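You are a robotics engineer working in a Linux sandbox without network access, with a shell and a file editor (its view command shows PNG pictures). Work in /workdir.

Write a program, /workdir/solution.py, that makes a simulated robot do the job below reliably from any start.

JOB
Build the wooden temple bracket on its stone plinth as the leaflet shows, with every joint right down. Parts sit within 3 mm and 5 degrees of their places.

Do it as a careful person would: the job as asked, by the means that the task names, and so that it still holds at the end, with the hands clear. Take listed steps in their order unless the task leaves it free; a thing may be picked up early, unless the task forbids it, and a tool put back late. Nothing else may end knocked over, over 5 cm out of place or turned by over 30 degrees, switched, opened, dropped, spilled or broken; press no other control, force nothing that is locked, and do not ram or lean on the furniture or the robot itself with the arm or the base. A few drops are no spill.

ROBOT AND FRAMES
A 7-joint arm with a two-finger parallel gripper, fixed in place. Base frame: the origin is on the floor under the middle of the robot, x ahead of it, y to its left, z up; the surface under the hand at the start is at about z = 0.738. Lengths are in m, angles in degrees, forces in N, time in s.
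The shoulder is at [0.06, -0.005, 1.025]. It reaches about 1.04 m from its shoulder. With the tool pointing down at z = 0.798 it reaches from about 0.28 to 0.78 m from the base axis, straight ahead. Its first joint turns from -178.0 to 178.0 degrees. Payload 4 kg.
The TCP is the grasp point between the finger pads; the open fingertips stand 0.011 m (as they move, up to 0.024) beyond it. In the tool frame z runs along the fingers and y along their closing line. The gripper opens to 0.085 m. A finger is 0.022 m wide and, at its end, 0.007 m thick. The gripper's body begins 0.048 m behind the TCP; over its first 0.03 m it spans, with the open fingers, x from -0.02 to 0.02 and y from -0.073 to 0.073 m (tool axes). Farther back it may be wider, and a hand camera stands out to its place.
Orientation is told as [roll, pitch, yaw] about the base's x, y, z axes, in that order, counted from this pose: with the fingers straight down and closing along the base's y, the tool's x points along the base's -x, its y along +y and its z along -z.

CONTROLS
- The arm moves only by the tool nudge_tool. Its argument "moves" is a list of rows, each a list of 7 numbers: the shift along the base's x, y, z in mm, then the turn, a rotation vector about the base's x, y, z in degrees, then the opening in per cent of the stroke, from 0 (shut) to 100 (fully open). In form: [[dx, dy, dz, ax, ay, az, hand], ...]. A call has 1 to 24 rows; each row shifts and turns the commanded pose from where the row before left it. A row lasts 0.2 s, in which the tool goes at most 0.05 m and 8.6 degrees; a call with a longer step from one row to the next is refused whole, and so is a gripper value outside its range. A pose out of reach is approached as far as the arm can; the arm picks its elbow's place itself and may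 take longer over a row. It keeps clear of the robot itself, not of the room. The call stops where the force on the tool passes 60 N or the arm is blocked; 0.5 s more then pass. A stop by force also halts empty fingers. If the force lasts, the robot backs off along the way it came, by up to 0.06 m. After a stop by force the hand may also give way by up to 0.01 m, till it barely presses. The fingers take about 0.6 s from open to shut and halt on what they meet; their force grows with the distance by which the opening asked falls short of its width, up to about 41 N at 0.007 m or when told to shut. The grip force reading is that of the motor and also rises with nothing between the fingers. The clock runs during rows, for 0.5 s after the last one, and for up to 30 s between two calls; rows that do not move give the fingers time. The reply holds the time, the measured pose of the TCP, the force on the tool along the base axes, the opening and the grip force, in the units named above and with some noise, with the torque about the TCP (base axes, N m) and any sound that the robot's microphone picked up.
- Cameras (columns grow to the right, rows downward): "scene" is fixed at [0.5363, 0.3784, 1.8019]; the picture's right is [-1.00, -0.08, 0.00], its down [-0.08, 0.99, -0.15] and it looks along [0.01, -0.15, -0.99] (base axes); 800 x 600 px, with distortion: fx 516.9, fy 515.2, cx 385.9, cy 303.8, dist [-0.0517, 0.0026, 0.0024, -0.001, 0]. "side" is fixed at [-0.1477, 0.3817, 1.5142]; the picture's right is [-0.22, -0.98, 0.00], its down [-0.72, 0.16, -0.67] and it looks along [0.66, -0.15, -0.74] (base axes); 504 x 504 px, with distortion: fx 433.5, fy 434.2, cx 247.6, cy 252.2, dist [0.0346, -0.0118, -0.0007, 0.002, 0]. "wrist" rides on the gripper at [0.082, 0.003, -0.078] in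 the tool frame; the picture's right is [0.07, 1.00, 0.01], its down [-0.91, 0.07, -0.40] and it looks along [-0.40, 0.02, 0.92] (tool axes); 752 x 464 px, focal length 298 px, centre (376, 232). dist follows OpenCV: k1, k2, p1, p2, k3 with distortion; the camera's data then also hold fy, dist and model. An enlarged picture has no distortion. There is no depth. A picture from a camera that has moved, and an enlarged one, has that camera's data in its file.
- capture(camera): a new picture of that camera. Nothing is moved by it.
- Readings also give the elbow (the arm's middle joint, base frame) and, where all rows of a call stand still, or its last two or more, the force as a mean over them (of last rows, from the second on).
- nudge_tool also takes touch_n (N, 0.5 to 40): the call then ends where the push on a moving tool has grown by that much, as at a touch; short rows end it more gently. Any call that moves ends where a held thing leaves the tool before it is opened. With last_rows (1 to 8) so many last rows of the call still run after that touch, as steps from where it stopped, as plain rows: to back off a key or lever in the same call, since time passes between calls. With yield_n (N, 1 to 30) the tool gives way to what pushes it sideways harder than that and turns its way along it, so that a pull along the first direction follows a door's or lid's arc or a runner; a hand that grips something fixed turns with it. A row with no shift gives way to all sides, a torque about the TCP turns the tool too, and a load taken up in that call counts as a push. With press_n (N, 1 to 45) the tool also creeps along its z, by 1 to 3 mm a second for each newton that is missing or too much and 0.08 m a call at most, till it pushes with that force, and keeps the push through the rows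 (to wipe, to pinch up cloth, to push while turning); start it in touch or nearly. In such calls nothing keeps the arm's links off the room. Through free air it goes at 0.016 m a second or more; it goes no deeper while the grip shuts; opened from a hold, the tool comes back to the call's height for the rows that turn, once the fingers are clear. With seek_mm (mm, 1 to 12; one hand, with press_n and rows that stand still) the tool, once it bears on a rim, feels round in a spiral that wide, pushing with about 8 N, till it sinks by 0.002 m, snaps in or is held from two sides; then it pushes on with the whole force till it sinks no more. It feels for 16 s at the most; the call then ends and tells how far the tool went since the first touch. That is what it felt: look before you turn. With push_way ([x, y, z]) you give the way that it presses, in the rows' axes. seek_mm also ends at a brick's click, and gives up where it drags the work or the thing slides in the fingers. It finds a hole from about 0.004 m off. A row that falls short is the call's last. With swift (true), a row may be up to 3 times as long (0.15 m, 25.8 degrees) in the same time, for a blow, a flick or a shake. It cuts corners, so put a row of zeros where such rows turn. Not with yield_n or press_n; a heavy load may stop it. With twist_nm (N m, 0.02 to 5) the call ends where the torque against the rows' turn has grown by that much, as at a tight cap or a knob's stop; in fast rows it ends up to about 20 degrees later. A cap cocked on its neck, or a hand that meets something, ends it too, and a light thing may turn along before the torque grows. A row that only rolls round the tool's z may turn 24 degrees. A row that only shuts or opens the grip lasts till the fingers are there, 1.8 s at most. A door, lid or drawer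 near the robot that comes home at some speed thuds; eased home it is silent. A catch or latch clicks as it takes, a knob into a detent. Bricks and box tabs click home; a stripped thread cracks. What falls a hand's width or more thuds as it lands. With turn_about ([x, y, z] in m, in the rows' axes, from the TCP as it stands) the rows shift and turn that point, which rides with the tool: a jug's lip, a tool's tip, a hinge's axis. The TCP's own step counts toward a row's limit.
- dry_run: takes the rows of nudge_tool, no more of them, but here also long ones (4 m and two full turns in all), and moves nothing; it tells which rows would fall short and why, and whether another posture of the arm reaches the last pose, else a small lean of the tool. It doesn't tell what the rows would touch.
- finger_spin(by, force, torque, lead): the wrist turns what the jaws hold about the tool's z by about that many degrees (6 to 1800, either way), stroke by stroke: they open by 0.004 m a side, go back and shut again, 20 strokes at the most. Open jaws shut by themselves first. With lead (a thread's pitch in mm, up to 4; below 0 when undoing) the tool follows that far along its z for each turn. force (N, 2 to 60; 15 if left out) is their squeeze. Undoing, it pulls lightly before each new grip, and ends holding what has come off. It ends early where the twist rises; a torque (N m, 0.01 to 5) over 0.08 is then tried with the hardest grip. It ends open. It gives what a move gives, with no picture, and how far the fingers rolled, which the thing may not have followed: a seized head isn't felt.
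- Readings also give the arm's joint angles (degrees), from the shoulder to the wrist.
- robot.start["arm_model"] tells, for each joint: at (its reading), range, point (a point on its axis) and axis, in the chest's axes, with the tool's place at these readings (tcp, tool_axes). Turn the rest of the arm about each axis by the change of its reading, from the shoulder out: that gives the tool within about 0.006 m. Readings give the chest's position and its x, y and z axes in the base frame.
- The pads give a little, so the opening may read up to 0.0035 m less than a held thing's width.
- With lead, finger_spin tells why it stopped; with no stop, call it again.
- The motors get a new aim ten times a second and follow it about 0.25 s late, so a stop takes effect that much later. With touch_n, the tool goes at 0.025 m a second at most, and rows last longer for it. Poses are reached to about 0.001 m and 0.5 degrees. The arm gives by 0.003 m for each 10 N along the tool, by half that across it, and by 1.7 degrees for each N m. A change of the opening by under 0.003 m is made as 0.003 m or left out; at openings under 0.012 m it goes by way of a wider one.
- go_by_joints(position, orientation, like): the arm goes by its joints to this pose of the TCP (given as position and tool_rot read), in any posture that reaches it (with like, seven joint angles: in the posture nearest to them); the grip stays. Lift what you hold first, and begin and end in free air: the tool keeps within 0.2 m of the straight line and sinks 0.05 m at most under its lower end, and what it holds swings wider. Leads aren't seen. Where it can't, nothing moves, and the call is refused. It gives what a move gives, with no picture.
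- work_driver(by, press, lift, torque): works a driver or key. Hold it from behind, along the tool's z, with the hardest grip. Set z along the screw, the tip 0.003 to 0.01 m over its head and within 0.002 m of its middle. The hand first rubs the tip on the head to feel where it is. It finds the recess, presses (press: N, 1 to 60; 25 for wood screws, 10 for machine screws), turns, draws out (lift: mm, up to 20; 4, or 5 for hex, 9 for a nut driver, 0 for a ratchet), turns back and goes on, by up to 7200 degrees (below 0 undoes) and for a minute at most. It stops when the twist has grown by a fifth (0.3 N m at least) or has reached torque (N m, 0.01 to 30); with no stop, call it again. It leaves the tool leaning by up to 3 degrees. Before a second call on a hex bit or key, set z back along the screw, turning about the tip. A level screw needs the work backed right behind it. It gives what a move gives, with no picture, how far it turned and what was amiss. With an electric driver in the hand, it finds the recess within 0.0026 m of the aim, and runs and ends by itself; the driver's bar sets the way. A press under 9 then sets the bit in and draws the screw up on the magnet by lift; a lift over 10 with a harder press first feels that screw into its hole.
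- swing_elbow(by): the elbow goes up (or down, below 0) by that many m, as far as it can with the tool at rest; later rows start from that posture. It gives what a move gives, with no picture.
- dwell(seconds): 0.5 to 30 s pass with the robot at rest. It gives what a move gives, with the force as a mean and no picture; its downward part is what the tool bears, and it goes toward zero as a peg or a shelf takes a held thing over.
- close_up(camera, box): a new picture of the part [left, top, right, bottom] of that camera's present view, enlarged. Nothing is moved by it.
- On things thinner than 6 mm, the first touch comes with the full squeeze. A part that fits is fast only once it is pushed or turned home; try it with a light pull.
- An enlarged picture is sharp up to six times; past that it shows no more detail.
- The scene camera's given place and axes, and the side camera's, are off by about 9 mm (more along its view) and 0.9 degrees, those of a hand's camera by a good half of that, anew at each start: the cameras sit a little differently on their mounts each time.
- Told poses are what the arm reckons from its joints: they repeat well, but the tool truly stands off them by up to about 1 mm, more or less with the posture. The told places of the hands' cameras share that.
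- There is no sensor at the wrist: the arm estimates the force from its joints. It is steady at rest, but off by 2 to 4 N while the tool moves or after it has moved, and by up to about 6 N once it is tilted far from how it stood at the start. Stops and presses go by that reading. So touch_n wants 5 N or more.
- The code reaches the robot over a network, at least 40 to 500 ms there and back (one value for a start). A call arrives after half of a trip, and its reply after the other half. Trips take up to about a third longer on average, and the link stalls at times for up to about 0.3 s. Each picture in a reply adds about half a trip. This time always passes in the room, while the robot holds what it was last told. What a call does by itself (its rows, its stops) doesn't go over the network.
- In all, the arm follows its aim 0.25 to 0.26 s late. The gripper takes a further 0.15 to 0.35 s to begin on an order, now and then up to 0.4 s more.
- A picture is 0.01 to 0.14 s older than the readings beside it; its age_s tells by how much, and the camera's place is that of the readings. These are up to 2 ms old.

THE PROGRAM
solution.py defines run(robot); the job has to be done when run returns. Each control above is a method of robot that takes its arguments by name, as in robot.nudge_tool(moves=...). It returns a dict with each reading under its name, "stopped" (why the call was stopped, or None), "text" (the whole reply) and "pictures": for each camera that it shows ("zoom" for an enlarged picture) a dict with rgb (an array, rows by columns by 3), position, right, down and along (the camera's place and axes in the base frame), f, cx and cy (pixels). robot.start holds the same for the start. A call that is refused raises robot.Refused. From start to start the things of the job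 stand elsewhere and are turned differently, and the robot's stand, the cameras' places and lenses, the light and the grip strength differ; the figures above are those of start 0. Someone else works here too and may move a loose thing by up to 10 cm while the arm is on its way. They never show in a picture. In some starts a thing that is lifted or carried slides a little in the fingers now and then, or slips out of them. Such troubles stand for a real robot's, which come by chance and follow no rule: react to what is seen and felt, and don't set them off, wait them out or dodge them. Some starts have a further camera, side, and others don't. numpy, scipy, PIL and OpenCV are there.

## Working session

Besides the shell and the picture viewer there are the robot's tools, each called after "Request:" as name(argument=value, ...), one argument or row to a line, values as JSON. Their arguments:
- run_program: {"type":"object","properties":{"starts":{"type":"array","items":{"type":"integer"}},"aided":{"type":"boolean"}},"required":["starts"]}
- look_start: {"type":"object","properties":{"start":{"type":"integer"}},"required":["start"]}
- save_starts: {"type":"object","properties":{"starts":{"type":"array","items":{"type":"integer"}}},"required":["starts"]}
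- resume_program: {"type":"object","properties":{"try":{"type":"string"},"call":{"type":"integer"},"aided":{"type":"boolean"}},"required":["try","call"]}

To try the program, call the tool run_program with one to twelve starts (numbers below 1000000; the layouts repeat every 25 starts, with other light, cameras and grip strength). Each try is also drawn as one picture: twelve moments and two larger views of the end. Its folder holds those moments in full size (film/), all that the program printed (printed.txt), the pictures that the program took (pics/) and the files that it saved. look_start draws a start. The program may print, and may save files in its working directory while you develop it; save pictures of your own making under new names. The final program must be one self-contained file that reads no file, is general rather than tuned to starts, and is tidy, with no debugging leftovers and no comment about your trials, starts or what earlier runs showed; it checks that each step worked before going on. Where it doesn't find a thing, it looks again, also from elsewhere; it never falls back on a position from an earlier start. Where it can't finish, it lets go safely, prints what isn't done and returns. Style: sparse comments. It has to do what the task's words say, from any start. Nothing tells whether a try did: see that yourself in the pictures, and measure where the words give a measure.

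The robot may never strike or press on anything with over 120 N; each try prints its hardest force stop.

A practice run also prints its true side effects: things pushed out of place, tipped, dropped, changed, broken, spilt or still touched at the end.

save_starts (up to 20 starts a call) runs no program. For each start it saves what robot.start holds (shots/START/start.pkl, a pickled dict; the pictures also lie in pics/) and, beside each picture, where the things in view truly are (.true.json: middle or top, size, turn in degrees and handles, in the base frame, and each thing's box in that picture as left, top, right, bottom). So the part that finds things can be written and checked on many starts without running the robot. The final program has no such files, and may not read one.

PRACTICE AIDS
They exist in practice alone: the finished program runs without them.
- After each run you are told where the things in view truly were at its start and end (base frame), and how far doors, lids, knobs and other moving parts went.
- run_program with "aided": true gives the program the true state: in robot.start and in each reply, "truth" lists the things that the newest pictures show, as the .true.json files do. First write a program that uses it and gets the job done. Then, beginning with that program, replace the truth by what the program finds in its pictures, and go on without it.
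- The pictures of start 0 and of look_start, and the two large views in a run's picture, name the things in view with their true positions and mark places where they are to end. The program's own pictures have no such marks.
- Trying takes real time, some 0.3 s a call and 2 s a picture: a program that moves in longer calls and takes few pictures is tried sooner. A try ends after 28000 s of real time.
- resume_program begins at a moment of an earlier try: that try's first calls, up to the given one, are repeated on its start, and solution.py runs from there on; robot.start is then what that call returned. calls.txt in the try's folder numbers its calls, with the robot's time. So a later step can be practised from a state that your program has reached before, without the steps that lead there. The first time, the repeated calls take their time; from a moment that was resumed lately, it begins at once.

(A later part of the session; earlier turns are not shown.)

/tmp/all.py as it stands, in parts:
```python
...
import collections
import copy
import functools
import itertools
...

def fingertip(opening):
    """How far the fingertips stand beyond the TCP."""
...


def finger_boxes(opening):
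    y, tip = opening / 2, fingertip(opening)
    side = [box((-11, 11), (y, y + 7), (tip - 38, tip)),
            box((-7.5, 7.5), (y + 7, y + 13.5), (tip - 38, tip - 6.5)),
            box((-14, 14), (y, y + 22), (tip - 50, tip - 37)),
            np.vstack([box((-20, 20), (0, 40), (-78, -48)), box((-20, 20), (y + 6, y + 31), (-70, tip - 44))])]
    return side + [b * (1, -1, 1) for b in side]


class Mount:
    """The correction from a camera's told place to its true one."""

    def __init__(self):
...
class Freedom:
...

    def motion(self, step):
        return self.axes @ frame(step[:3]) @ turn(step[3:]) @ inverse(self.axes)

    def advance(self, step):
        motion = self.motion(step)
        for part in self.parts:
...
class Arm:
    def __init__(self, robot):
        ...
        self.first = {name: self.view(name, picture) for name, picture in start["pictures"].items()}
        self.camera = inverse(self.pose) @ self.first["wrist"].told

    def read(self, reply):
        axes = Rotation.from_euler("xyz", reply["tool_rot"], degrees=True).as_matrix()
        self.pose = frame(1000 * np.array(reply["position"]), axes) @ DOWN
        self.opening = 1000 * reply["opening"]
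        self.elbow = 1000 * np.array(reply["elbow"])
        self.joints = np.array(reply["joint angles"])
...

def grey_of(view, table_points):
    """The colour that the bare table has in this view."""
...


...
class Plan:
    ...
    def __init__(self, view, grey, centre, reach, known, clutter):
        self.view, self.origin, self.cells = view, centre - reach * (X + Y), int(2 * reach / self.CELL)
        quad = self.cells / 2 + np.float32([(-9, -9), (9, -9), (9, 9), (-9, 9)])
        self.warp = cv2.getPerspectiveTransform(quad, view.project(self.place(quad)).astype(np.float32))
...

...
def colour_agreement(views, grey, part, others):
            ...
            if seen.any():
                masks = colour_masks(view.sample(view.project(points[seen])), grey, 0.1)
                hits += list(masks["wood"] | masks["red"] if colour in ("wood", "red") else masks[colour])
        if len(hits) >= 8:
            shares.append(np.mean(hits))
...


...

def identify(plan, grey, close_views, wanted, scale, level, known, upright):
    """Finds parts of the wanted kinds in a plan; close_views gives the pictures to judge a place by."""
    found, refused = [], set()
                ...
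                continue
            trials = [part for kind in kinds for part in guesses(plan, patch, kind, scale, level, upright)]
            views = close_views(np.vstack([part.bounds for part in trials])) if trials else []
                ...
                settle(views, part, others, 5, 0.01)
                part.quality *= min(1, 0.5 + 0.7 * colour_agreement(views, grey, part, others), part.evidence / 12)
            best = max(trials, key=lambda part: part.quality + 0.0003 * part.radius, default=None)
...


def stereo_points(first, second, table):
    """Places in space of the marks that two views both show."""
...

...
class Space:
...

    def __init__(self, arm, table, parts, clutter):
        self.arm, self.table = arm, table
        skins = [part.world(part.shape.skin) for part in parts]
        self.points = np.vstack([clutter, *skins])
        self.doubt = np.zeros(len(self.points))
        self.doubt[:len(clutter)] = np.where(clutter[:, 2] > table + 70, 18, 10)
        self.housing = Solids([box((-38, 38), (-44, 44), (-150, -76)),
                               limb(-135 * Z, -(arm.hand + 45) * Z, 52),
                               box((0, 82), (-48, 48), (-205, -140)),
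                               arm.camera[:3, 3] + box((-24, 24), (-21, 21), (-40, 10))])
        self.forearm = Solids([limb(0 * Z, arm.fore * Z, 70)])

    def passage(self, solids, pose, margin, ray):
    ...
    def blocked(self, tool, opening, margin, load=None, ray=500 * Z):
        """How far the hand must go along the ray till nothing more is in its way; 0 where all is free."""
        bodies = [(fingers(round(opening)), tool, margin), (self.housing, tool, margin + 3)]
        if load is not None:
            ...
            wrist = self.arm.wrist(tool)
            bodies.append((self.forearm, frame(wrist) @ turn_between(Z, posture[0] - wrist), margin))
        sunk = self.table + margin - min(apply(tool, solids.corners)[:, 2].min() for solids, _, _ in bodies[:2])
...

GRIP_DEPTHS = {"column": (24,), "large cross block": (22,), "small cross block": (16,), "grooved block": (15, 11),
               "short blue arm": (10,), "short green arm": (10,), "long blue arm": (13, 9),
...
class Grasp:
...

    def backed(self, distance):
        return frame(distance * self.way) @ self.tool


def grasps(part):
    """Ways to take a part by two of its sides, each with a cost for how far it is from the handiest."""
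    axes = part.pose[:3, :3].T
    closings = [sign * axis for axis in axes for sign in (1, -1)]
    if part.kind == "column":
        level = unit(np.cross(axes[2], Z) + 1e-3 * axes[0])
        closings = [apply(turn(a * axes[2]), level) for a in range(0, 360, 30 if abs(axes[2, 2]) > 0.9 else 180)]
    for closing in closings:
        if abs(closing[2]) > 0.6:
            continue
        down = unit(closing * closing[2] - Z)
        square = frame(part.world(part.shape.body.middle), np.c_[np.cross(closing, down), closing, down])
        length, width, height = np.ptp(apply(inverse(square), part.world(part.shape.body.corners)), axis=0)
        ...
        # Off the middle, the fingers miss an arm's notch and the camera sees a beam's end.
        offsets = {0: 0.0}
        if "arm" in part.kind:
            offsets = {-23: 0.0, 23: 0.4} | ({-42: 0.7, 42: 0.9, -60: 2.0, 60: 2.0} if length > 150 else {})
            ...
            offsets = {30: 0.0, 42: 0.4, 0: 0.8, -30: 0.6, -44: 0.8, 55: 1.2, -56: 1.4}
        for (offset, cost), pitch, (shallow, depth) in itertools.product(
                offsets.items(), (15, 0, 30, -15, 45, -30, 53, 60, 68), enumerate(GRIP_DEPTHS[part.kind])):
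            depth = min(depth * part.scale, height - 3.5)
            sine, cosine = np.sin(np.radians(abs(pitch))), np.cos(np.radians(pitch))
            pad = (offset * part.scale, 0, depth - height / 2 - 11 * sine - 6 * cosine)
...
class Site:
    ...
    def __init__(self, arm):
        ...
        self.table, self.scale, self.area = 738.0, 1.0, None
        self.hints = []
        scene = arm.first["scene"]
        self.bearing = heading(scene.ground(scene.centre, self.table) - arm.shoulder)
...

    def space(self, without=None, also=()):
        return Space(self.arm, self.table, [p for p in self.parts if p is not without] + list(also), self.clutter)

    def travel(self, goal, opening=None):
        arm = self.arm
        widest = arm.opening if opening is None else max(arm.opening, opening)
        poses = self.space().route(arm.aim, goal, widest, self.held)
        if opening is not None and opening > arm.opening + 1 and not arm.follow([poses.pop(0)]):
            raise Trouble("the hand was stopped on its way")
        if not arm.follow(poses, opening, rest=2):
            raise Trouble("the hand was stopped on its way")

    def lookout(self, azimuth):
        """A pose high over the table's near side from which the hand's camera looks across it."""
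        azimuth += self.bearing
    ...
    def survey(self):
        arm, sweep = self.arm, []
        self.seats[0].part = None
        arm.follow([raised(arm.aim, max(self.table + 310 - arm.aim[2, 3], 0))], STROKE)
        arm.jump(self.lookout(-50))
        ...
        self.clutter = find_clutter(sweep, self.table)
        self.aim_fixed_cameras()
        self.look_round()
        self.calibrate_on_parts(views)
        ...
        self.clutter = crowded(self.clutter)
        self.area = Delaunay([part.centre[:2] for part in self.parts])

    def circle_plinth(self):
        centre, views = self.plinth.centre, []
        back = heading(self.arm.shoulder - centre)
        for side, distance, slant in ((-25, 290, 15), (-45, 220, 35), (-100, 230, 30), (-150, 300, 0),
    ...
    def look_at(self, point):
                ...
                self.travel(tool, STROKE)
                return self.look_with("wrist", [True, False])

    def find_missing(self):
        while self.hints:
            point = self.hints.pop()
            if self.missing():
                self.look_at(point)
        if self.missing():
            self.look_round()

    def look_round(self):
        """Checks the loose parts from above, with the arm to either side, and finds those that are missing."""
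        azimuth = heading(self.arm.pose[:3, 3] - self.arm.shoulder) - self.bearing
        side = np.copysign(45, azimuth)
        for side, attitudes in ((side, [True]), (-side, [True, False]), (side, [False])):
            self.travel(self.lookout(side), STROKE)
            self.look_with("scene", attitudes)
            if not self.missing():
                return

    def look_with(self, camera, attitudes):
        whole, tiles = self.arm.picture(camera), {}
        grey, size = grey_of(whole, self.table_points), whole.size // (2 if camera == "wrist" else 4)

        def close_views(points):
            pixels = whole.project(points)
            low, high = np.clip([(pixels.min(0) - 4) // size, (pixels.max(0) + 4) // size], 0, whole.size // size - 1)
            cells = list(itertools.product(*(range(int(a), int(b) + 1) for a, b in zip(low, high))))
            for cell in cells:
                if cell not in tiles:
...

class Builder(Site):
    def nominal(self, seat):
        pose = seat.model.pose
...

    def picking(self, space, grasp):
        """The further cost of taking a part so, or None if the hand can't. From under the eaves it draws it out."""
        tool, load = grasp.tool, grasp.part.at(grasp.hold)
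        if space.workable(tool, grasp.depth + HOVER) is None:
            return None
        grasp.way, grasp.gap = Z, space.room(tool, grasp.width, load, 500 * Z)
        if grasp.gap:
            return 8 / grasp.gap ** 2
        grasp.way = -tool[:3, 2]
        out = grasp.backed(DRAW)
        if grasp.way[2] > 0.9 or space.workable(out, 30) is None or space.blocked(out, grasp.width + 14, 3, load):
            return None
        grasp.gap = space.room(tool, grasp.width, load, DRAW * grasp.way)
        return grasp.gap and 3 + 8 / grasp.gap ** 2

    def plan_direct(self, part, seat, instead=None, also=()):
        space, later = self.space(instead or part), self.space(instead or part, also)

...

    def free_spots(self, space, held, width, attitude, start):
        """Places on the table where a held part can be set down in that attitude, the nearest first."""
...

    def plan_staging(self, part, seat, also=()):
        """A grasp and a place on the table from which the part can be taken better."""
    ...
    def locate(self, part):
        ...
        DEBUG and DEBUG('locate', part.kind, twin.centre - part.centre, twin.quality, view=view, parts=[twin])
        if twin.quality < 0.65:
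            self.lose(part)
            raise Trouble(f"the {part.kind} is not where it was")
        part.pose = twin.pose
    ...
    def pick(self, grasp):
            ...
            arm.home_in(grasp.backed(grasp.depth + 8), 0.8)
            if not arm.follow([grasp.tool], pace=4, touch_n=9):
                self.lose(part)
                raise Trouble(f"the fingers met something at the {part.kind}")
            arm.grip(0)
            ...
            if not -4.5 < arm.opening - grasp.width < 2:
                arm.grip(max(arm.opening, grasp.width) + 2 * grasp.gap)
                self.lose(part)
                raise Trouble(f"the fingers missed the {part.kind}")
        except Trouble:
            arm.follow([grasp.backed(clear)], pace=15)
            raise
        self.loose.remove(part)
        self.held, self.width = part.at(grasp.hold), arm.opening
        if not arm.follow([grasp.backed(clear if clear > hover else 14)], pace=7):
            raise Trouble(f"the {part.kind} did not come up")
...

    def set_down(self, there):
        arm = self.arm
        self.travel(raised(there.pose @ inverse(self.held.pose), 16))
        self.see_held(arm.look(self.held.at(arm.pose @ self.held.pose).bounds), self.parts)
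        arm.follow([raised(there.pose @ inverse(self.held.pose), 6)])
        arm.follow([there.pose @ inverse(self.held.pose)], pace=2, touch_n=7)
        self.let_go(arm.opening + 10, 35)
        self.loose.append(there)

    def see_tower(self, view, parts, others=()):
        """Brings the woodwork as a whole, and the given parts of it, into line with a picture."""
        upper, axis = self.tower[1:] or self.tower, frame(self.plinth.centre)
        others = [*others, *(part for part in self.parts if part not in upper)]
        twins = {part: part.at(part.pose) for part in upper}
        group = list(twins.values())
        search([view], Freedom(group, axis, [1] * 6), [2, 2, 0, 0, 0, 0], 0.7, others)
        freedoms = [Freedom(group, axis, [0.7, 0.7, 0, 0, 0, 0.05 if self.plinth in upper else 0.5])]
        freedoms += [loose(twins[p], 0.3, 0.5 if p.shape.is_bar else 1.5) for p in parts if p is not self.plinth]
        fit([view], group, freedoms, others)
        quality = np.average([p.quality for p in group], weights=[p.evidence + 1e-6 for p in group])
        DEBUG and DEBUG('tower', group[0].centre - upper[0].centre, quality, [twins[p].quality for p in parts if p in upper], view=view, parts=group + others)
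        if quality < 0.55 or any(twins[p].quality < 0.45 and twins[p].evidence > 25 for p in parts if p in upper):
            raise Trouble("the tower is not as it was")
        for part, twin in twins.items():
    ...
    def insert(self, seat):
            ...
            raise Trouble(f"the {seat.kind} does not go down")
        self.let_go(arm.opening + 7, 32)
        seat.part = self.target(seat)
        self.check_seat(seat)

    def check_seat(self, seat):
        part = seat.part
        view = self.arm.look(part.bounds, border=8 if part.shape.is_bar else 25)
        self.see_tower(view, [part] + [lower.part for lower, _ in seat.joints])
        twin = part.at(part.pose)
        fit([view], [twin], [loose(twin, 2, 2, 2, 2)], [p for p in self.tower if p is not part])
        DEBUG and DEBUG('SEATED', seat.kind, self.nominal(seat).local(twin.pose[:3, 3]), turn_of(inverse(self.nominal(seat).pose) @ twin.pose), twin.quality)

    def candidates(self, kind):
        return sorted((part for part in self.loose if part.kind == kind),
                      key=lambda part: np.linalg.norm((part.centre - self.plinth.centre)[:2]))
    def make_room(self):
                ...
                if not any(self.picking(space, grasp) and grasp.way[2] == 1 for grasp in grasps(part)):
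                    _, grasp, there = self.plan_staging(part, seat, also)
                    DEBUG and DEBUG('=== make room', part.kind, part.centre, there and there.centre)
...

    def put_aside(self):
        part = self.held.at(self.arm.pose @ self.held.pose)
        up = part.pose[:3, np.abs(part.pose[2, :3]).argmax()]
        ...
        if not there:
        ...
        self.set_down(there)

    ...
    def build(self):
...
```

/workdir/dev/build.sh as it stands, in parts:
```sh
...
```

```bash
cd /workdir/dev; cat > /tmp/e.py <<'EOF'
from ed import *
rep('import copy\n','import contextlib\nimport copy\n')
redef('finger_boxes','''
def finger_boxes(opening):
    def link(half, *outline):
        return np.array([(x, y, z) for x in (-half, half) for y, z in outline])

    y, tip = opening / 2, fingertip(opening)
    side = [box((-11, 11), (y, y + 7), (tip - 38, tip)),
            box((-7.5, 7.5), (y + 7, y + 14), (tip - 38, tip - 6.5)),
            link(14, (y, tip - 37), (y + 15, tip - 37), (y + 31, tip - 47), (69, -68), (42, -85), (y, tip - 56)),
            link(20, (y, tip - 56), (y + 11, tip - 56), (24, -85), (0, -85), (0, -48))]
    return side + [b * (1, -1, 1) for b in side]
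''')
rep('''        self.housing = Solids([box((-38, 38), (-44, 44), (-150, -76)),
                               limb(-135 * Z, -(arm.hand + 45) * Z, 52),
                               box((0, 82), (-48, 48), (-205, -140)),
                               arm.camera[:3, 3] + box((-24, 24), (-21, 21), (-40, 10))])
        self.forearm = Solids([limb(0 * Z, arm.fore * Z, 70)])
''','')
rep('''        self.camera = inverse(self.pose) @ self.first["wrist"].told
''','''        self.camera = inverse(self.pose) @ self.first["wrist"].told
        lens = self.camera[:3, 3] + box((-21, 20), (-24, 24), (-42, 0))
        self.housing = Solids([limb(-102 * Z, -240 * Z, 42), limb(-235 * Z, -(self.hand + 45) * Z, 58),
                               box((-56, 20), (-19, 19), (-124, -83)), box((0, 80), (-46, 46), (-170, -138)),
                               np.vstack([lens, box([30], (-15, 15), (-132, -112))])])
        self.forearm = Solids([limb(0 * Z, self.fore * Z, 70)])
''')
rep('(self.housing, tool, margin + 3)','(self.arm.housing, tool, margin + 3)')
rep('bodies.append((self.forearm,','bodies.append((self.arm.forearm,')
redef('motion','''
    def motion(self, step):
        shift, spin = step.reshape(2, 3) @ self.axes[:3, :3].T
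        return frame(shift) @ about(self.axes[:3, 3], turn(spin))
''')
redef('rests','')
redef('guesses','''
def guesses(plan, patch, kind, scale, level):
    shape, spot = SHAPES[kind], np.r_[plan.place(patch.mean(0))[:2], level]
    period, step = (180, 3) if shape.is_bar else (30, 30) if kind == "column" else (90, 10)
    parts = [laid(kind, scale, turn(yaw * Z), spot) for yaw in range(0, period, step)]
    scores = plan.match(patch, parts)
    best = parts[scores.argmax()]
    return [best.at(best.pose @ turn(yaw * Z)) for yaw in range(0, shape.symmetry, period) if scores.max() > 0.5]
''')
rep('def identify(plan, grey, close_views, wanted, scale, level, known, upright):\n    """Finds parts','def identify(plan, grey, close_views, wanted, scale, level, known):\n    """Finds upright parts')
rep('guesses(plan, patch, kind, scale, level, upright)]','guesses(plan, patch, kind, scale, level)]')
rep('''                masks = colour_masks(view.sample(view.project(points[seen])), grey, 0.1)
                hits += list(masks["wood"] | masks["red"] if colour in ("wood", "red") else masks[colour])
''','''                hits += list(tinged(view.sample(view.project(points[seen])), grey, colour))
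''')
rep('''def grey_of(''','''def tinged(rgb, grey, colour):
    masks = colour_masks(rgb, grey, 0.11)
    return masks["wood"] | masks["red"] if colour in ("wood", "red") else masks[colour]


def grey_of(''')
rep('''def stereo_points(''','''def lumps(views, grey, colour, low, high, known):
    """Lumps in a box of space that have this colour in all views and are none of the known parts."""
    step = max(np.prod(high - low) ** (1 / 3) / 75, 2.0)
    axes = [np.arange(a + step / 2, b, step) for a, b in zip(low, high)]
    grid = np.stack(np.meshgrid(*axes, indexing="ij"), -1)
    points = grid.reshape(-1, 3)
    votes, coloured = np.zeros(len(points), int), []
    for view in views:
        mask = opened(tinged(cv2.GaussianBlur(view.rgb, (0, 0), 1.2), grey, colour).astype(np.uint8), 3)
        unknown = mask & (1 - widened(view.silhouette(known), 5))
        cells = tuple(np.clip(view.project(points) + 1.5, 0, view.size + 1).astype(int).T[::-1])
        votes += np.pad(unknown, 1)[cells]
        coloured.append(np.pad(widened(mask, 3), 1)[cells] > 0)
    filled = votes >= 2
    for view, hits in zip(views, coloured):
        doubtful = filled & ~hits
        filled[doubtful] = ~view.shows(points[doubtful], known)
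    labels, count = ndimage.label(ndimage.binary_dilation(filled.reshape(grid.shape[:3])))
    found = [points[filled & (labels.ravel() == k)] for k in range(1, count + 1)]
    return [lump for lump in found if 2500 < len(lump) * step ** 3 < 1e6]


def attitudes_for(lump, kind, level):
    """Attitudes to try for a part that makes this lump: those on a level top, or the leaning ones."""
    shape = SHAPES[kind]
    if shape.is_bar:
        axis = np.linalg.eigh(np.cov(lump.T))[1][:, 2]
        lying = turn(heading(axis) * Z) @ turn(-np.degrees(np.arcsin(axis[2])) * Y)
        return [lying @ turn(roll * X) for roll in np.arange(0, 360, 22.5) if (roll % 90 == 0) == level]
    if level:
        tilts = {0: 180, 90: 30} if kind == "column" else {0: 180, 63: 90, 90: 90, 180: 180}
    else:
        tilts = {22: 45, 45: 30, 68: 22.5, 90: 22.5, 112: 22.5, 135: 30, 158: 45}
    return [turn(yaw * Z) @ turn(tilt * Y) @ turn(spin * Z) for tilt, step in tilts.items()
            for spin in np.arange(0, shape.symmetry, step) for yaw in range(0, 360 if tilt % 180 else shape.symmetry, 30)]


def recognise(views, grey, lump, kinds, scale, table, known):
    """The part that best accounts for a lump, however it lies; None if there is none."""
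    results = []
    for level in (True, False):
        trials = {}
        for kind in kinds:
            for attitude in attitudes_for(lump, kind, level):
                part = laid(kind, scale, attitude, np.r_[lump.mean(0)[:2], table])
                part.pose = raised(part.pose, max(lump[:, 2].mean() - part.centre[2] - 3, 0))
                axes, tip = frame(part.centre), 0 if level else 8
                reach, step = [6, 6, 9, tip, tip, 15], part.radius / (12 if level else 8)
                if part.shape.is_bar:
                    axes, step = frame(part.centre, attitude[:3, :3]), 3.5
                    hidden = np.clip(part.radius - np.ptp(lump @ attitude[:3, 0]) / 2, 0, 40)
                    reach = [14 + hidden, 7, 7, 0, 4, 4]
                trials[part] = search(views, Freedom([part], axes, [1] * 6), reach, step, known)
        for part in sorted(trials, key=trials.get, reverse=True)[:12 if level else 30]:
            fit(views, [part], [loose(part, 5, 10, 5, 8)], known, rounds=(2.5, 1.5, 0.8, 0.4))
            skin = part.world(part.shape.skin)
            sunk = max([table - skin[:, 2].min()] + [-np.percentile(p.shape.distance(p.local(skin)), 10) for p in known])
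            part.quality *= min(1, 0.4 + 0.7 * colour_agreement(views, grey, part, known), part.evidence / 40)
            results += [part] * bool(sunk < 3)
        results.sort(key=lambda part: -part.quality)
        DEBUG and DEBUG('recognise', len(lump), [(p.quality, round(tilt_of(p.pose))) for p in results[:6]], view=views, parts=results[:1])
        if results and results[0].quality > (0.85 if level else 0.7):
            return results[0]
    return None


def stereo_points(''')

redef('space','''
    def space(self, without=None, also=()):
        clutter = self.clutter
        if self.missing() and self.plinth:
            clutter = np.vstack([clutter] + [part.world(part.shape.skin[::8]) + 30 * Z for part in self.tower])
        points = [part.world(part.shape.skin) for part in self.parts + list(also) if part is not without]
        points = np.vstack([np.zeros((0, 3))] + points)
        if without:
            points = points[envelope(without.kind, 1.0).distance(without.local(points)) > 0]
        return Space(self.arm, self.table, points, clutter)

    def is_ready(self, part):
        return tilt_of(part.pose) < 3 and part.pose[2, 3] < self.table + 3
''')
rep('''    def __init__(self, arm, table, parts, clutter):
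        self.arm, self.table = arm, table
        skins = [part.world(part.shape.skin) for part in parts]
        self.points = np.vstack([clutter, *skins])
''','''    def __init__(self, arm, table, points, clutter):
        self.arm, self.table = arm, table
        self.points = np.vstack([clutter, points])
''')
redef('blocked','''
    def sunk(self, tool, opening, margin):
        lowest = [apply(tool, solids.corners)[:, 2].min() for solids in (fingers(round(opening)), self.arm.housing)]
        return max(self.table + margin - min(lowest[0], lowest[1] - 3), 0)

    def blocked(self, tool, opening, margin, load=None, ray=500 * Z):
        """How far the hand must go along the ray till nothing more is in its way; 0 where all is free."""
        bodies = [(fingers(round(opening)), tool, margin), (self.arm.housing, tool, margin + 3)]
        sunk = self.sunk(tool, opening, margin)
        if load is not None:
            bodies.append((envelope(load.kind, load.scale), tool @ load.pose, 1.5 * margin - 6))
            sunk = max(sunk, self.table + 1.5 * margin - 8 - apply(tool, load.corners)[:, 2].min())
        if posture := self.arm.posture(tool):
            wrist = self.arm.wrist(tool)
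            bodies.append((self.arm.forearm, frame(wrist) @ turn_between(Z, posture[0] - wrist), margin))
        return max(sunk, np.linalg.norm(ray) * max(self.passage(*body, ray) for body in bodies))
''')
redef('look_at','''
    def views_of(self, centre, radius):
        """Three pictures of a place, from sides that lie far apart and have it in sight."""
        back, options, chosen, views = heading(self.arm.shoulder - centre), [], [], []
        marks = centre + box(span(radius / 3, radius / 6), span(radius / 3, radius / 6), [0])
        for side, slant in itertools.product(range(-180, 180, 30), (15, 33, 48)):
            for extra in (0, 60, 130):
                if (tool := self.vantage(centre, back + side, 165 + 0.7 * radius + extra, slant)) is not None:
                    view = self.arm.preview("wrist", tool)
                    merit = view.shows(marks, self.tower).mean() - extra / 500 - abs(slant - 33) / 70
                    options.append((merit, unit(view.eye - centre), side, tool))
                    break
        for _ in range(min(3, len(options))):
            chosen.append(max(options, key=lambda o: o[0] + 1.5 * min([0.8] + [np.linalg.norm(o[1] - c[1]) for c in chosen])))
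        for *_, tool in sorted(chosen, key=lambda option: option[2]):
            self.travel(tool, STROKE)
            views.append(self.arm.look(fan(centre, range(0, 360, 30), [radius])))
        return views

    def check_loose(self, views, centre, radius):
        for part in [part for part in self.loose if np.linalg.norm(part.centre - centre) < radius]:
            twin = part.at(part.pose)
            settle(views, twin, [p for p in self.parts if p is not part], 4)
            if twin.evidence > 30 and twin.quality < 0.7:
                DEBUG and DEBUG('gone', part.kind, twin.quality, twin.evidence)
                self.lose(part)
            elif twin.evidence > 30 and mismatch(twin, part) > 2:
                part.pose = twin.pose

    def sits(self, part, views):
        """Whether a part of the tower is there and right down."""
        twin = part.at(part.pose)
        fit(views, [twin], [loose(twin, 2, 2, 2, 2)], [p for p in self.parts if p is not part])
        DEBUG and DEBUG('sits', part.kind, twin.quality, twin.evidence, twin.centre - part.centre, (twin.bounds - part.bounds)[:, 2].max())
        return twin.evidence < 20 or twin.quality > 0.65 and (twin.bounds - part.bounds)[:, 2].max() < 2

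    def follow_plinth(self, views):
        """Finds the plinth, and what stands on it, again if it has been pushed or moved."""
        def tried(motion):
            twins = [part.at(motion @ part.pose) for part in self.tower]
            return search(views, Freedom(twins, frame(twins[0].centre), [1] * 6), [12, 12, 0, 0, 0, 6], 2.5), twins

        score, twins = tried(np.eye(4))
        DEBUG and DEBUG('follow plinth', score, twins[0].centre - self.plinth.centre)
        if score < 0.25:
            motions = [frame(shift) @ about(self.plinth.centre, turn(yaw * Z))
                       for shift in box(span(96, 24), span(96, 24), [0]) for yaw in span(36, 12)]
            _, twins = max(map(tried, motions), key=lambda result: result[0])
        axis = frame(twins[0].centre)
        fit(views, twins, [Freedom(twins, axis, [3, 3, 0, 0, 0, 2]), Freedom(twins[1:], axis, [0.5, 0.5, 0, 0, 0, 2])],
            self.loose, rounds=(2, 1, 0.4))
        DEBUG and DEBUG('  fitted', twins[0].centre - self.plinth.centre, [p.quality for p in twins], view=views, parts=twins)
        moved = twins[0].quality > 0.5 and mismatch(twins[0], self.plinth) > 3
        if moved or mismatch(twins[0], self.plinth) < 4:
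            for part, twin in list(zip(self.tower, twins))[0 if moved else 1:]:
                part.pose = twin.pose

    def check_tower(self):
        """Strikes those parts off the tower, from the top down, that no longer sit in their places."""
        top = max(part.bounds[:, 2].max() for part in self.tower)
        views = self.views_of(np.r_[self.plinth.centre[:2], 0.3 * self.table + 0.7 * top], 145)
        self.follow_plinth(views)
        for seat in self.seats[:0:-1]:
            if seat.part and not any(upper.part and seat in dict(upper.joints) for upper in self.seats):
                if not self.sits(seat.part, views):
                    self.hints.append(seat.part.centre)
                    seat.part = None
        return views

    def wanted(self, colour):
        return [kind for kind in self.missing() if SHAPES[kind].colour == colour]

    def strays(self, views, colour, centre, radius):
        low, high = np.maximum(centre - radius, (-np.inf, -np.inf, self.table + 2)), centre + radius
        found = lumps(views, self.grey, colour, low, high, self.parts)
        clutter = cKDTree(self.clutter)
        return sorted((lump for lump in found if np.median(clutter.query(lump)[0]) > 15),
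                      key=lambda lump: np.linalg.norm(lump.mean(0) - centre) - 25 * np.log(len(lump)))

    def take_in(self, part):
        """Adds a part to the loose ones, laid square on the table where it very nearly is so."""
        up = part.pose[:3, np.abs(part.pose[2, :3]).argmax()]
        attitude = turn_between(up * np.sign(up[2]), Z) @ frame(axes=part.pose[:3, :3])
        square = laid(part.kind, self.scale, attitude, np.r_[part.centre[:2], self.table])
        self.loose.append(square if mismatch(part, square) < 1.8 else part)
        DEBUG and DEBUG('FOUND', part.kind, part.centre, part.quality, tilt_of(part.pose), mismatch(part, square))

    def examine(self, point):
        """Looks round a place for the parts that are missing."""
        centre = np.r_[point[:2], self.table + 40]
        views = self.views_of(centre, 200)
        self.check_loose(views, centre, 220)
        if np.linalg.norm(centre - self.plinth.centre) < 220:
            views += self.check_tower()
        for colour in HUES:
            for lump in self.strays(views, colour, centre, 220)[:3] if self.wanted(colour) else []:
                if self.wanted(colour):
                    radius = max(SHAPES[kind].radius for kind in self.wanted(colour)) + 30
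                    self.examine_closely(colour, lump.mean(0), radius)

    def examine_closely(self, colour, centre, radius):
        views = self.views_of(centre, radius)
        while self.wanted(colour) and (found := self.strays(views, colour, centre, radius + 10)):
            part = recognise(views, self.grey, found[0], self.wanted(colour), self.scale, self.table, self.parts)
            if not part:
                return
            self.take_in(part)
''')
redef('find_missing','''
    def find_missing(self):
        visited = []
        for wide in (False, True):
            if wide and self.missing():
                self.hints = self.look_round()[:4] + [self.plinth.centre]
            while self.hints and self.missing():
                point = self.hints.pop(0)
                if all(np.linalg.norm((point - other)[:2]) > 45 for other in visited):
                    DEBUG and DEBUG('examine', point, list(self.missing()))
                    visited.append(point)
                    self.examine(point)
        self.hints = []
''')
redef('look_round','''
    def look_round(self):
        """Looks from above, with the arm to either side; gives places where missing parts may be, the likeliest first."""
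        side = np.copysign(45, heading(self.arm.pose[:3, 3] - self.arm.shoulder) - self.bearing)
        first, places = self.plan(self.arm.first["scene"]), []
        for azimuth in (side, -side):
            self.travel(self.lookout(azimuth), STROKE)
            plan = self.look_from_above()
            for colour in filter(self.wanted, HUES):
                for patch in plan.patches(colour):
                    place, old = plan.place(patch.mean(0)), first.masks[colour][tuple(patch.T[::-1])].mean()
                    places.append((np.linalg.norm(place - self.plinth.centre) + 500 * old, place))
            if not self.missing():
                break
        return [place for _, place in sorted(places, key=lambda p: p[0]) if np.hypot(*place[:2]) < 1050]

    def plan(self, view):
        return Plan(view, grey_of(view, self.table_points), self.plinth.pose[:3, 3] + 14 * Z, 620, self.parts, self.clutter)
''')
redef('look_with','''
    def look_from_above(self):
        whole, tiles = self.arm.picture("scene"), {}
        size = whole.size // 4

        def close_views(points):
            pixels = whole.project(points)
            low, high = np.clip([(pixels.min(0) - 4) // size, (pixels.max(0) + 4) // size], 0, 3)
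            cells = list(itertools.product(*(range(int(a), int(b) + 1) for a, b in zip(low, high))))
            for cell in cells:
                if cell not in tiles:
                    tiles[cell] = self.arm.picture("scene", np.r_[size * cell, size * cell + size])
            return [tiles[cell] for cell in cells]

        plan = self.plan(whole)
        if self.area is None:
            found = identify(plan, close_views, self.missing(), self.scale, self.table, self.parts)
            for part in sorted(found, key=lambda p: -p.quality):
                if part.kind in self.missing():
                    DEBUG and DEBUG('found', part.kind, part.centre, part.quality)
                    self.loose.append(part)
        return plan
''')
rep('def identify(plan, grey, close_views,','def identify(plan, close_views,')
rep('0.5 + 0.7 * colour_agreement(views, grey, part, others)','0.5 + 0.7 * colour_agreement(views, plan.grey, part, others)')
rep('''        self.view, self.origin, self.cells = view, centre - reach * (X + Y), int(2 * reach / self.CELL)
''','''        self.view, self.grey = view, grey
        self.origin, self.cells = centre - reach * (X + Y), int(2 * reach / self.CELL)
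''')
rep('''        self.hints = []
        scene =''','''        self.hints, self.shunned, self.grey = [], [], None
        scene =''')
rep('''        self.seats[0].part = None
        arm.follow([raised''','''        self.seats[0].part, self.loose = None, []
        arm.follow([raised''')
rep('''        self.aim_fixed_cameras()
''','''        self.grey = np.median([grey_of(view, self.table_points) for view in views], axis=0)
        self.aim_fixed_cameras()
''')
rep('''        self.area = Delaunay([part.centre[:2] for part in self.parts])
''','''        self.area = Delaunay([part.centre[:2] for part in self.parts])
        for part in [part for part in self.loose if part.quality < 0.5]:
            self.lose(part)
        self.find_missing()
''')
rep('if self.missing() and self.plinth:','if self.missing() and self.area is not None:')

# grasps
rep('''        offsets = {0: 0.0}
''','''        offsets = {0: 0.0, -7: 3.0, 7: 3.0} if "block" in part.kind else {0: 0.0}
''')
rep('''        for (offset, cost), pitch, (shallow, depth) in itertools.product(
                offsets.items(), (15, 0, 30, -15, 45, -30, 53, 60, 68), enumerate(GRIP_DEPTHS[part.kind])):
            depth = min(depth * part.scale, height - 3.5)
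''','''        depths = [depth * part.scale for depth in GRIP_DEPTHS[part.kind]]
        if tilt_of(part.pose) > 45:
            depths = [12, NIP] if part.shape.is_bar else [height / 2 + 14, height / 2 + 9, height / 2 + 4]
        for (offset, cost), pitch, (shallow, depth) in itertools.product(
                offsets.items(), (15, 0, 30, -15, 45, -30, -38, 53, 60, 66), enumerate(depths)):
            depth = min(depth, height - 3.5)
''')
rep('''GRIP_DEPTHS = {''','''NIP = 6.0
GRIP_DEPTHS = {''')
rep('''    def backed(self, distance):
        return frame(distance * self.way) @ self.tool
''','''    def backed(self, distance):
        return frame(distance * self.way) @ self.tool

    def attitudes(self):
        """Attitudes in which the part can be set down from this grasp, the most upright first."""
        now, is_bar = frame(axes=self.part.pose[:3, :3]), self.part.shape.is_bar
        closing, along = self.hold[1:3, :3]
        level = unit(np.cross(closing, Z))
        ups = [Z, -Z, level, -level] if abs(closing[2]) < 0.5 else [X, -X, Y, -Y]
        found = [turn_between(apply(now, up), Z) @ now for up in ups
                 if up @ along < -0.38 and not (is_bar and abs(up[0]) > 0.5)]
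        # A bar that is only nipped can be tipped half over on its edge, and pushed the rest of the way.
        if is_bar and self.depth == NIP and abs(along[0]) < 0.1:
            found += [a for a in (found[0] @ turn(40 * X), found[0] @ turn(-40 * X)) if tilt_of(a) < tilt_of(found[0])]
        return sorted(found, key=tilt_of)
''')
redef('picking','''
    def picking(self, space, grasp):
        """The further cost of taking a part so, or None if the hand can't. From under the eaves it draws it out."""
        tool, load = grasp.tool, grasp.part.at(grasp.hold)
        if space.sunk(tool, grasp.width + 4, 0.5) or space.workable(tool, grasp.depth + HOVER) is None:
            return None
        cost = 3 * sum(np.abs(apply(tool - other, box([0], (0, 50), (0, -50)))).max() < 20 for other in self.shunned)
        grasp.way, grasp.gap = Z, space.room(tool, grasp.width, load, 500 * Z)
        if grasp.gap:
            return cost + 8 / grasp.gap ** 2
        grasp.way = -tool[:3, 2]
        out = grasp.backed(DRAW)
        if grasp.way[2] > 0.97 or space.workable(out, 30) is None or space.blocked(out, grasp.width + 14, 3, load):
            return None
        grasp.gap = space.room(tool, grasp.width, load, DRAW * grasp.way)
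        return grasp.gap and cost + 3 + 8 / grasp.gap ** 2
''')
redef('free_spots','''
    def free_spots(self, space, grasp, attitude):
        """Places on the table where a part can be set down from this grasp, the nearest first."""
        kind, centre, opening = grasp.part.kind, self.plinth.pose[:3, 3], grasp.width + 4
        if space.sunk(laid(kind, self.scale, attitude, centre).pose @ inverse(grasp.hold), opening, 1.5):
            return
        spots = centre + box(span(400, 20), span(400, 20), [0])
        away, out = np.linalg.norm(spots - centre, axis=1), np.linalg.norm((spots - self.arm.shoulder)[:, :2], axis=1)
        room = cKDTree(space.points[:, :2]).query(spots[:, :2])[0]
        costs = np.linalg.norm(spots - grasp.part.centre, axis=1) + 0.3 * away + 0.7 * np.abs(out - 560)
        costs -= 5 * np.minimum(room, grasp.part.radius + 40)
        good = (self.area.find_simplex(spots[:, :2]) >= 0) & (away > 170) & (out < 740) & (room > 24)
        for spot in spots[good][np.argsort(costs[good])][:60]:
            for yaw in sorted(span(165, 15), key=abs):
                part = laid(kind, self.scale, turn(yaw * Z) @ attitude, spot)
                tool = part.pose @ inverse(grasp.hold)
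                poses = [tool, frame(sweep(tool)) @ tool] if sweep(tool).any() else [tool]
                if (all(space.workable(pose, 40) is not None for pose in poses)
                        and not space.passage(envelope(kind, self.scale), part.pose, 14 * len(poses), 500 * Z)
                        and not any(space.blocked(pose, opening, 1.5) for pose in poses)):
                    yield part
''')
rep('''class Builder(Site):
''','''def sweep(tool):
    """The shift by which a hand that has tipped a bar on its edge pushes it over."""
    return -24 * unit(tool[:3, 2] * (1, 1, 0)) * (abs(tool[2, 1]) > 0.4)


class Builder(Site):
''')
redef('plan_staging','''
    def plan_staging(self, part, also=()):
        """A grasp and a place on the table where the part lies more upright, or can be taken better."""
        space = self.space(part)
        seat = next(seat for seat in self.seats if seat.kind == part.kind and not seat.part)

        def rights(grasp):
            there = laid(part.kind, self.scale, grasp.attitudes()[0], self.plinth.pose[:3, 3])
            return (tilt_of(there.pose) < tilt_of(grasp.part.pose) - 20 and self.picking(space, grasp)
                    and not space.sunk(there.pose @ inverse(grasp.hold), grasp.width + 4, 1.5))

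        def handy(there):
            if self.is_ready(there):
                return self.plan_direct(there, seat, part, also)[1]
            return abs(wrap(tilt_of(there.pose), 90)) > 20 or any(map(rights, grasps(there)))

        def judge(grasp):
            if cost := self.picking(space, grasp):
                for attitude in grasp.attitudes():
                    for there in filter(handy, itertools.islice(self.free_spots(space, grasp, attitude), 0, 60, 5)):
                        return cost + (tilt_of(attitude) - tilt_of(grasp.attitudes()[0])) / 4, there
            return None

        options = [grasp for grasp in grasps(part) if grasp.attitudes()]
        for grasp in options:
            grasp.cost += tilt_of(grasp.attitudes()[0]) / 4
        return cheapest(options, judge)
''')
rep('self.plan_staging(part, seat, also)','self.plan_staging(part, also)')
rep('''            if not arm.follow([grasp.tool], pace=4, touch_n=9):
                self.lose(part)
''','''            if not arm.follow([grasp.tool], pace=4, touch_n=9):
''')
rep('''                arm.grip(max(arm.opening, grasp.width) + 2 * grasp.gap)
                self.lose(part)
''','''                arm.grip(max(arm.opening, grasp.width) + 2 * grasp.gap)
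''')
rep('''        except Trouble:
            arm.follow([grasp.backed(clear)], pace=15)
''','''        except Trouble:
            self.lose(part)
            self.shunned.append(grasp.tool)
            arm.follow([grasp.backed(clear)], pace=15)
''')
rep('''        if twin.quality < 0.65:
            self.lose(part)
''','''        if twin.quality < 0.7:
''')
rep('clear if clear > hover else 14','14 if self.is_ready(part) and clear == hover else clear')
redef('set_down','''
    def set_down(self, there):
        arm, tool = self.arm, there.pose @ inverse(self.held.pose)
        self.travel(raised(tool, 22))
        with contextlib.suppress(Trouble):
            self.see_held(arm.look(self.held.at(arm.pose @ self.held.pose).bounds), self.parts)
        tool, space = there.pose @ inverse(self.held.pose), self.space()
        if arm.opening < 4 or space.workable(tool, 22) is None or space.blocked(tool, self.width + 4, -1):
            raise Trouble(f"the {there.kind} has slid in the fingers")
        arm.home_in(raised(tool, 14), 1.5)
        arm.follow([tool], pace=2, rest=1, touch_n=7)
        arm.grip(arm.opening + (4 if sweep(tool).any() else 10))
        self.held = None
        if sweep(tool).any():
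            arm.follow([frame(sweep(tool)) @ arm.aim], pace=2, touch_n=9)
        self.rise(35, 10)
        self.loose.append(there)
        if not self.is_ready(there):
            self.lose(there)
''')
redef('let_go','')
rep('''        self.let_go(arm.opening + 7, 32)
        seat.part = self.target(seat)
''','''        arm.grip(arm.opening + 7)
        self.held, seat.part = None, self.target(seat)
        self.rise(32, 10)
''')
redef('check_seat','''
    def check_seat(self, seat):
        part = seat.part
        view = self.arm.look(part.bounds, border=8 if part.shape.is_bar else 25)
        self.see_tower(view, [part] + [lower.part for lower, _ in seat.joints])
        DEBUG and DEBUG('SEATED', seat.kind, self.nominal(seat).local(part.pose[:3, 3]), turn_of(inverse(self.nominal(seat).pose) @ part.pose)[2])
        if not self.sits(part, [view]):
            self.doubt = True
            raise Trouble(f"the {seat.kind} does not sit right")
''')
rep('''            raise Trouble("the tower is not as it was")''','''            self.doubt = True
            raise Trouble("the tower is not as it was")''')
rep('self.hints, self.shunned, self.grey = [], [], None','self.hints, self.shunned, self.grey, self.doubt = [], [], None, False')
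rep('''        self.follow_plinth(views)
''','''        self.follow_plinth(views)
        self.doubt = False
''')
redef('fill','''
    def handle(self, part, seat):
        """Seats a part, or else brings it a step nearer to that; tells whether there was a way."""
        if part.kind == seat.kind and (grasp := self.plan_direct(part, seat)[1]):
            DEBUG and DEBUG('=== plan', seat.kind, part.centre, (grasp.gap, grasp.depth, 180 - tilt_of(grasp.hold), grasp.hold[:3, 3]))
            self.pick(grasp)
            self.insert(seat)
            return True
        _, grasp, there = self.plan_staging(part)
        DEBUG and DEBUG('=== staging', part.kind, part.centre, tilt_of(part.pose), grasp and (there.centre, tilt_of(there.pose), grasp.gap, grasp.depth, 180 - tilt_of(grasp.tool), grasp.way))
        if grasp:
            self.pick(grasp)
            self.set_down(there)
        return bool(grasp)

    def fill(self, seat):
        fallen = sorted((part for part in self.loose if not self.is_ready(part)), key=lambda part: -part.centre[2])
        for part in fallen + self.candidates(seat.kind):
            if self.handle(part, seat):
                return
        for part in self.candidates(seat.kind):
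            for other in sorted(self.loose, key=lambda other: gap_between(part, other))[1:4]:
                if gap_between(part, other) < 14 and self.handle(other, seat):
                    return
        raise Trouble(f"the hand can't get at a {seat.kind}")
''')
rep('''def fingertip(''','''def gap_between(part, other):
    return part.shape.distance(part.local(other.world(other.shape.skin))).min()


def fingertip(''')
redef('put_aside','''
    def put_aside(self):
        grasp = Grasp(self.held.at(self.arm.pose @ self.held.pose), self.arm.pose, self.width, 0, 0)
        for attitude in grasp.attitudes():
            for there in self.free_spots(self.space(), grasp, attitude):
                return self.set_down(there)
        raise Trouble(f"there is no room to put the {self.held.kind} down")
''')
redef('recover','''
    def recover(self, seat):
        arm = self.arm
        if self.held:
            arm.follow([], rest=4)
            DEBUG and DEBUG('opening', arm.opening, self.width, arm.pose[:3, 3])
            if arm.opening < 4:
                self.hints.append(apply(arm.pose, self.held.centre))
                self.held = None
            else:
                self.put_aside()
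        if self.doubt:
            self.check_tower()
        if self.hints or not self.candidates(seat.kind):
            self.find_missing()
''')
rep('self.recover()','self.recover(seat)')
EOF
PYTHONPATH=. python /tmp/e.py && python - <<'EOF'
s=open('/workdir/dev/x_debug.py').read()
a=s.index("    if view is not None:"); b=s.index("_run = run")
s=s[:a]+'''    for k, view in enumerate([] if view is None else view if isinstance(view, list) else [view]):
        im = view.rgb[..., ::-1].copy()
        for t in trace_all([view], parts, (), 2):
            g, tr = t.match(t.part.world(t.points), 0.3)
            for p, q in zip(t.origin, tr):
                cv2.circle(im, tuple(int(x) for x in p * 16), 12, (255, 255, 0) if q > 0.25 else (255, 0, 255), -1, cv2.LINE_AA, 4)
        cv2.imwrite('v%03d_%s%s.jpg' % (_spy.n, tag.strip(), k or ''), im)
'''+s[b:]
open('/workdir/dev/x_debug.py','w').write(s)
EOF
cat > /tmp/t.py <<'EOF'
exec(open('/workdir/dev/lib.py').read())
b=state('17:0',119)
p0=[p for p in b.loose if not b.is_ready(p)][0]
def show(p):
    t=time.time(); c,g,th=b.plan_staging(p)
    print(p.kind,round(tilt_of(p.pose)),'%.1fs'%(time.time()-t),c,g and (th.centre,round(tilt_of(th.pose)),g.gap,round(g.depth,1),round(180-tilt_of(g.tool)),round(180-tilt_of(th.pose@inverse(g.hold)))))
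show(p0)
for kind,atts in (('grooved block',[90*X,90*Y,180*X,63.4*X]),('large cross block',[90*X,180*X]),('column',[90*X]),('green beam',[90*X,180*X]),('long blue arm',[90*X,180*X])):
    for s in b.seats:
        if s.kind==kind: s.part=None
    for a in atts:
        for spot in ((680,-60),(850,50)):
            p=laid(kind,b.scale,turn(70*Z)@turn(a),np.r_[spot,b.table]); b.loose.append(p); show(p); b.loose.remove(p)
EOF
python /tmp/t.py
```

```text
short blue arm 90 1.9s inf None
grooved block 90 0.3s 22.741665306122446 (array([665.87,  81.35, 752.77]), 90, 7, np.float64(25.6), 15, 15)
grooved block 90 0.2s 22.741665306122446 (array([685.87,  81.35, 752.77]), 90, 7, np.float64(25.6), 15, 15)
grooved block 90 1.0s 5.473665306122449 (array([665.87,  81.35, 747.91]), 0, 7, np.float64(25.6), 30, 60)
grooved block 90 0.3s 22.741665306122446 (array([685.87,  81.35, 752.77]), 90, 7, np.float64(25.6), 15, 15)
grooved block 180 0.2s 24.85366530614495 (array([665.87,  81.35, 752.77]), 90, 7, np.float64(15.9), 45, 45)
grooved block 180 0.2s 24.853665306144947 (array([685.87,  81.35, 752.77]), 90, 7, np.float64(15.9), 45, 45)
grooved block 63 1.7s 4.26566551956586 (array([665.87,  81.35, 747.91]), 0, 7, np.float64(24.9), 0, 63)
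grooved block 63 0.2s 22.741665306107596 (array([685.87,  81.35, 752.77]), 90, 7, np.float64(28.2), 15, 12)
large cross block 90 0.2s 22.741665306122446 (array([665.87, 101.35, 763.45]), 90, 7, np.float64(39.2), 15, 15)
large cross block 90 0.2s 23.437665306122447 (array([665.87, 101.35, 763.45]), 90, 7, np.float64(39.2), 30, 30)
large cross block 180 0.1s 24.85366530614495 (array([665.87, 101.35, 763.45]), 90, 7, np.float64(25.6), 45, 45)
large cross block 180 0.1s 24.853665306144947 (array([665.87, 101.35, 763.45]), 90, 7, np.float64(25.6), 45, 45)
column 90 0.1s 22.741665306122446 (array([665.87, 101.35, 756.65]), 90, 7, np.float64(32.5), 15, 15)
column 90 0.1s 22.741665306122446 (array([665.87, 101.35, 756.65]), 90, 7, np.float64(32.5), 15, 15)
green beam 90 0.2s 13.76566530612245 (array([605.87,  81.35, 751.14]), 50, 7, 6.0, 0, 40)
green beam 90 0.1s inf None
green beam 180 0.1s 36.26566530612245 (array([605.87,  81.35, 751.26]), 140, 7, 6.0, 0, 40)
green beam 180 0.1s inf None
long blue arm 90 11.5s 22.741665306122446 (array([685.87,  81.35, 746.94]), 90, 7, 12, 15, 15)
long blue arm 90 0.1s inf None
long blue arm 180 0.1s 36.26566530612245 (array([605.87,  81.35, 751.11]), 140, 7, 6.0, 0, 40)
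long blue arm 180 0.1s inf None
```

```bash
cd /workdir/dev; cat > /tmp/e.py <<'EOF'
from ed import *
rep('part.pose, 14 * len(poses), 500 * Z)','part.pose, 14, 500 * Z)')
rep('space.blocked(pose, opening, 1.5) for pose in poses','space.blocked(raised(pose, 4), opening, 5) for pose in poses')
EOF
PYTHONPATH=. python /tmp/e.py; ls ../runs/017_start0/pics | tail -16 | grep png; python mont.py 2 752 $(ls ../runs/017_start0/pics/*.png | tail -5 | head -4); python /tmp/t.py | grep arm
```

```text
117_zoom.png
121_zoom.png
123_zoom.png
135_wrist.png
136_zoom.png
137_zoom.png
138_zoom.png
139_zoom.png
short blue arm 90 1.8s inf None
long blue arm 90 0.1s 13.76566530612245 (array([625.87,  81.35, 754.26]), 50, 7, 6.0, 0, 40)
long blue arm 90 0.1s inf None
long blue arm 180 0.1s 36.26566530612245 (array([625.87,  81.35, 751.11]), 140, 7, 6.0, 0, 40)
long blue arm 180 0.1s inf None
```

View /tmp/m.png

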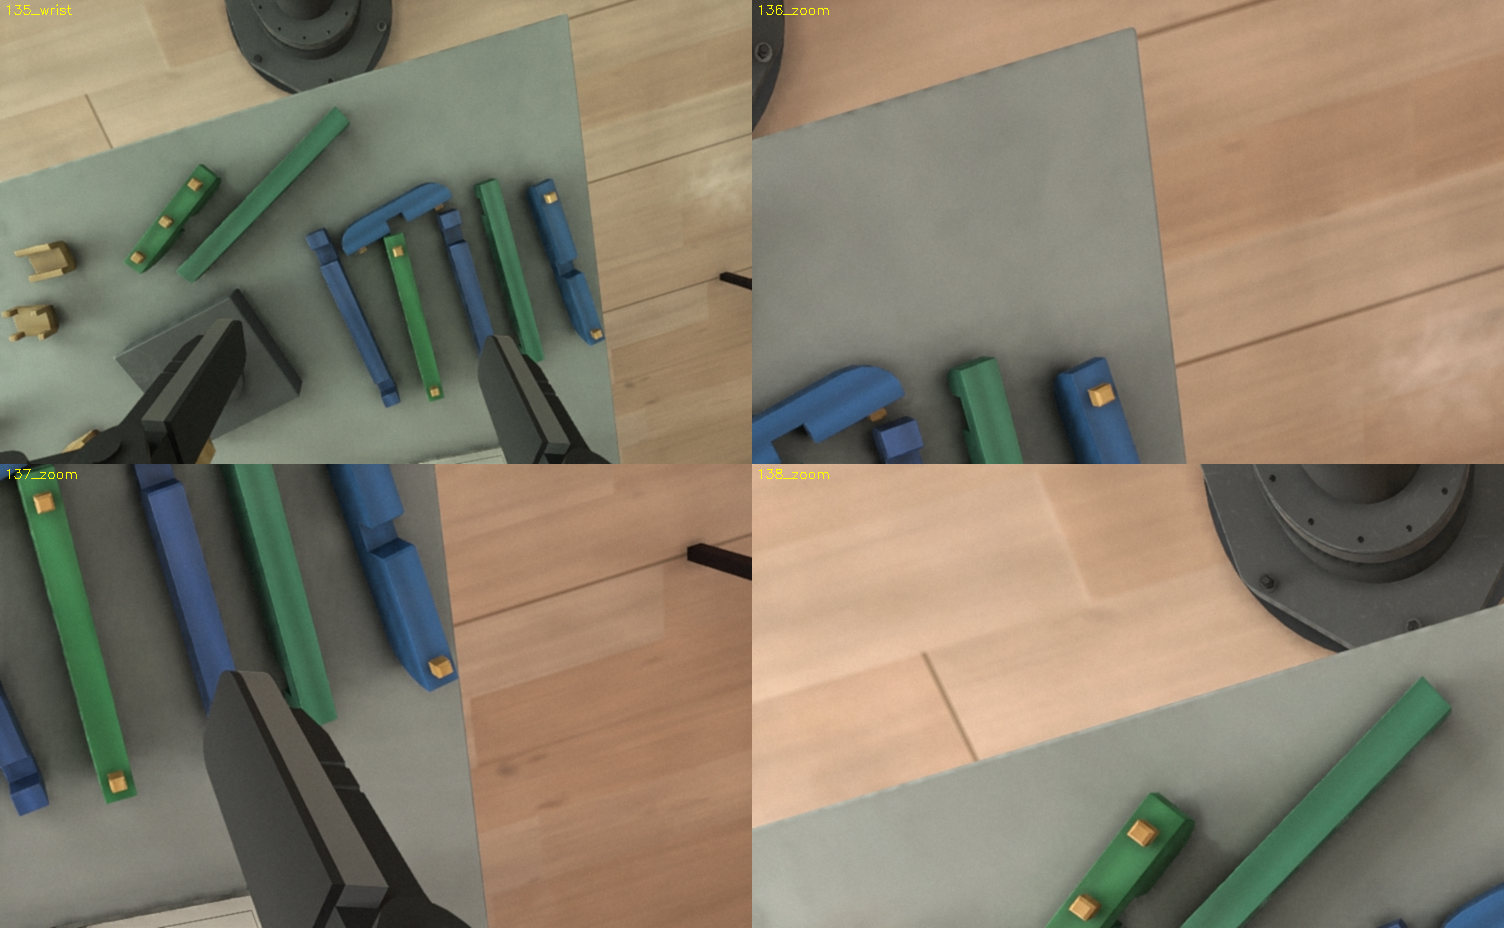

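```bash
cd /workdir; python - <<'EOF'
s=open('dev/x_debug.py').read()
s=s.replace("RESUME = None\n","RESUME = None; STOP = 99\n")
s=s.replace("        _states[_spy.n] = dump_state(a[0]); return\n","""        _states[_spy.n] = dump_state(a[0])
        if len(a[0].tower) >= STOP: raise StopIteration
        return
""")
s=s.replace("    except Exception:\n","    except StopIteration: pass\n    except Exception:\n")
open('dev/x_debug.py','w').write(s)
EOF
cat > dev/resume.sh <<'EOF'
#!/bin/bash
# resume.sh FOLDER CALL [STOP] [extra files]
cd /workdir; echo "RESUME=('/workdir/runs/$1',$2); STOP=${3:-99}" > /tmp/resume.py; shift; shift; shift; dev/build.sh /tmp/resume.py "$@"
EOF
chmod +x dev/resume.sh; dev/resume.sh 017_start0 103 5; sed -n 101,106p runs/017_start0/calls.txt | cut -c1-150
```

```text
2068 solution.py
101 157.4 s nudge_tool
102 159.2 s nudge_tool
103 159.2 s close_up
104 163.9 s nudge_tool
105 164.0 s close_up
106 165.3 s nudge_tool
```

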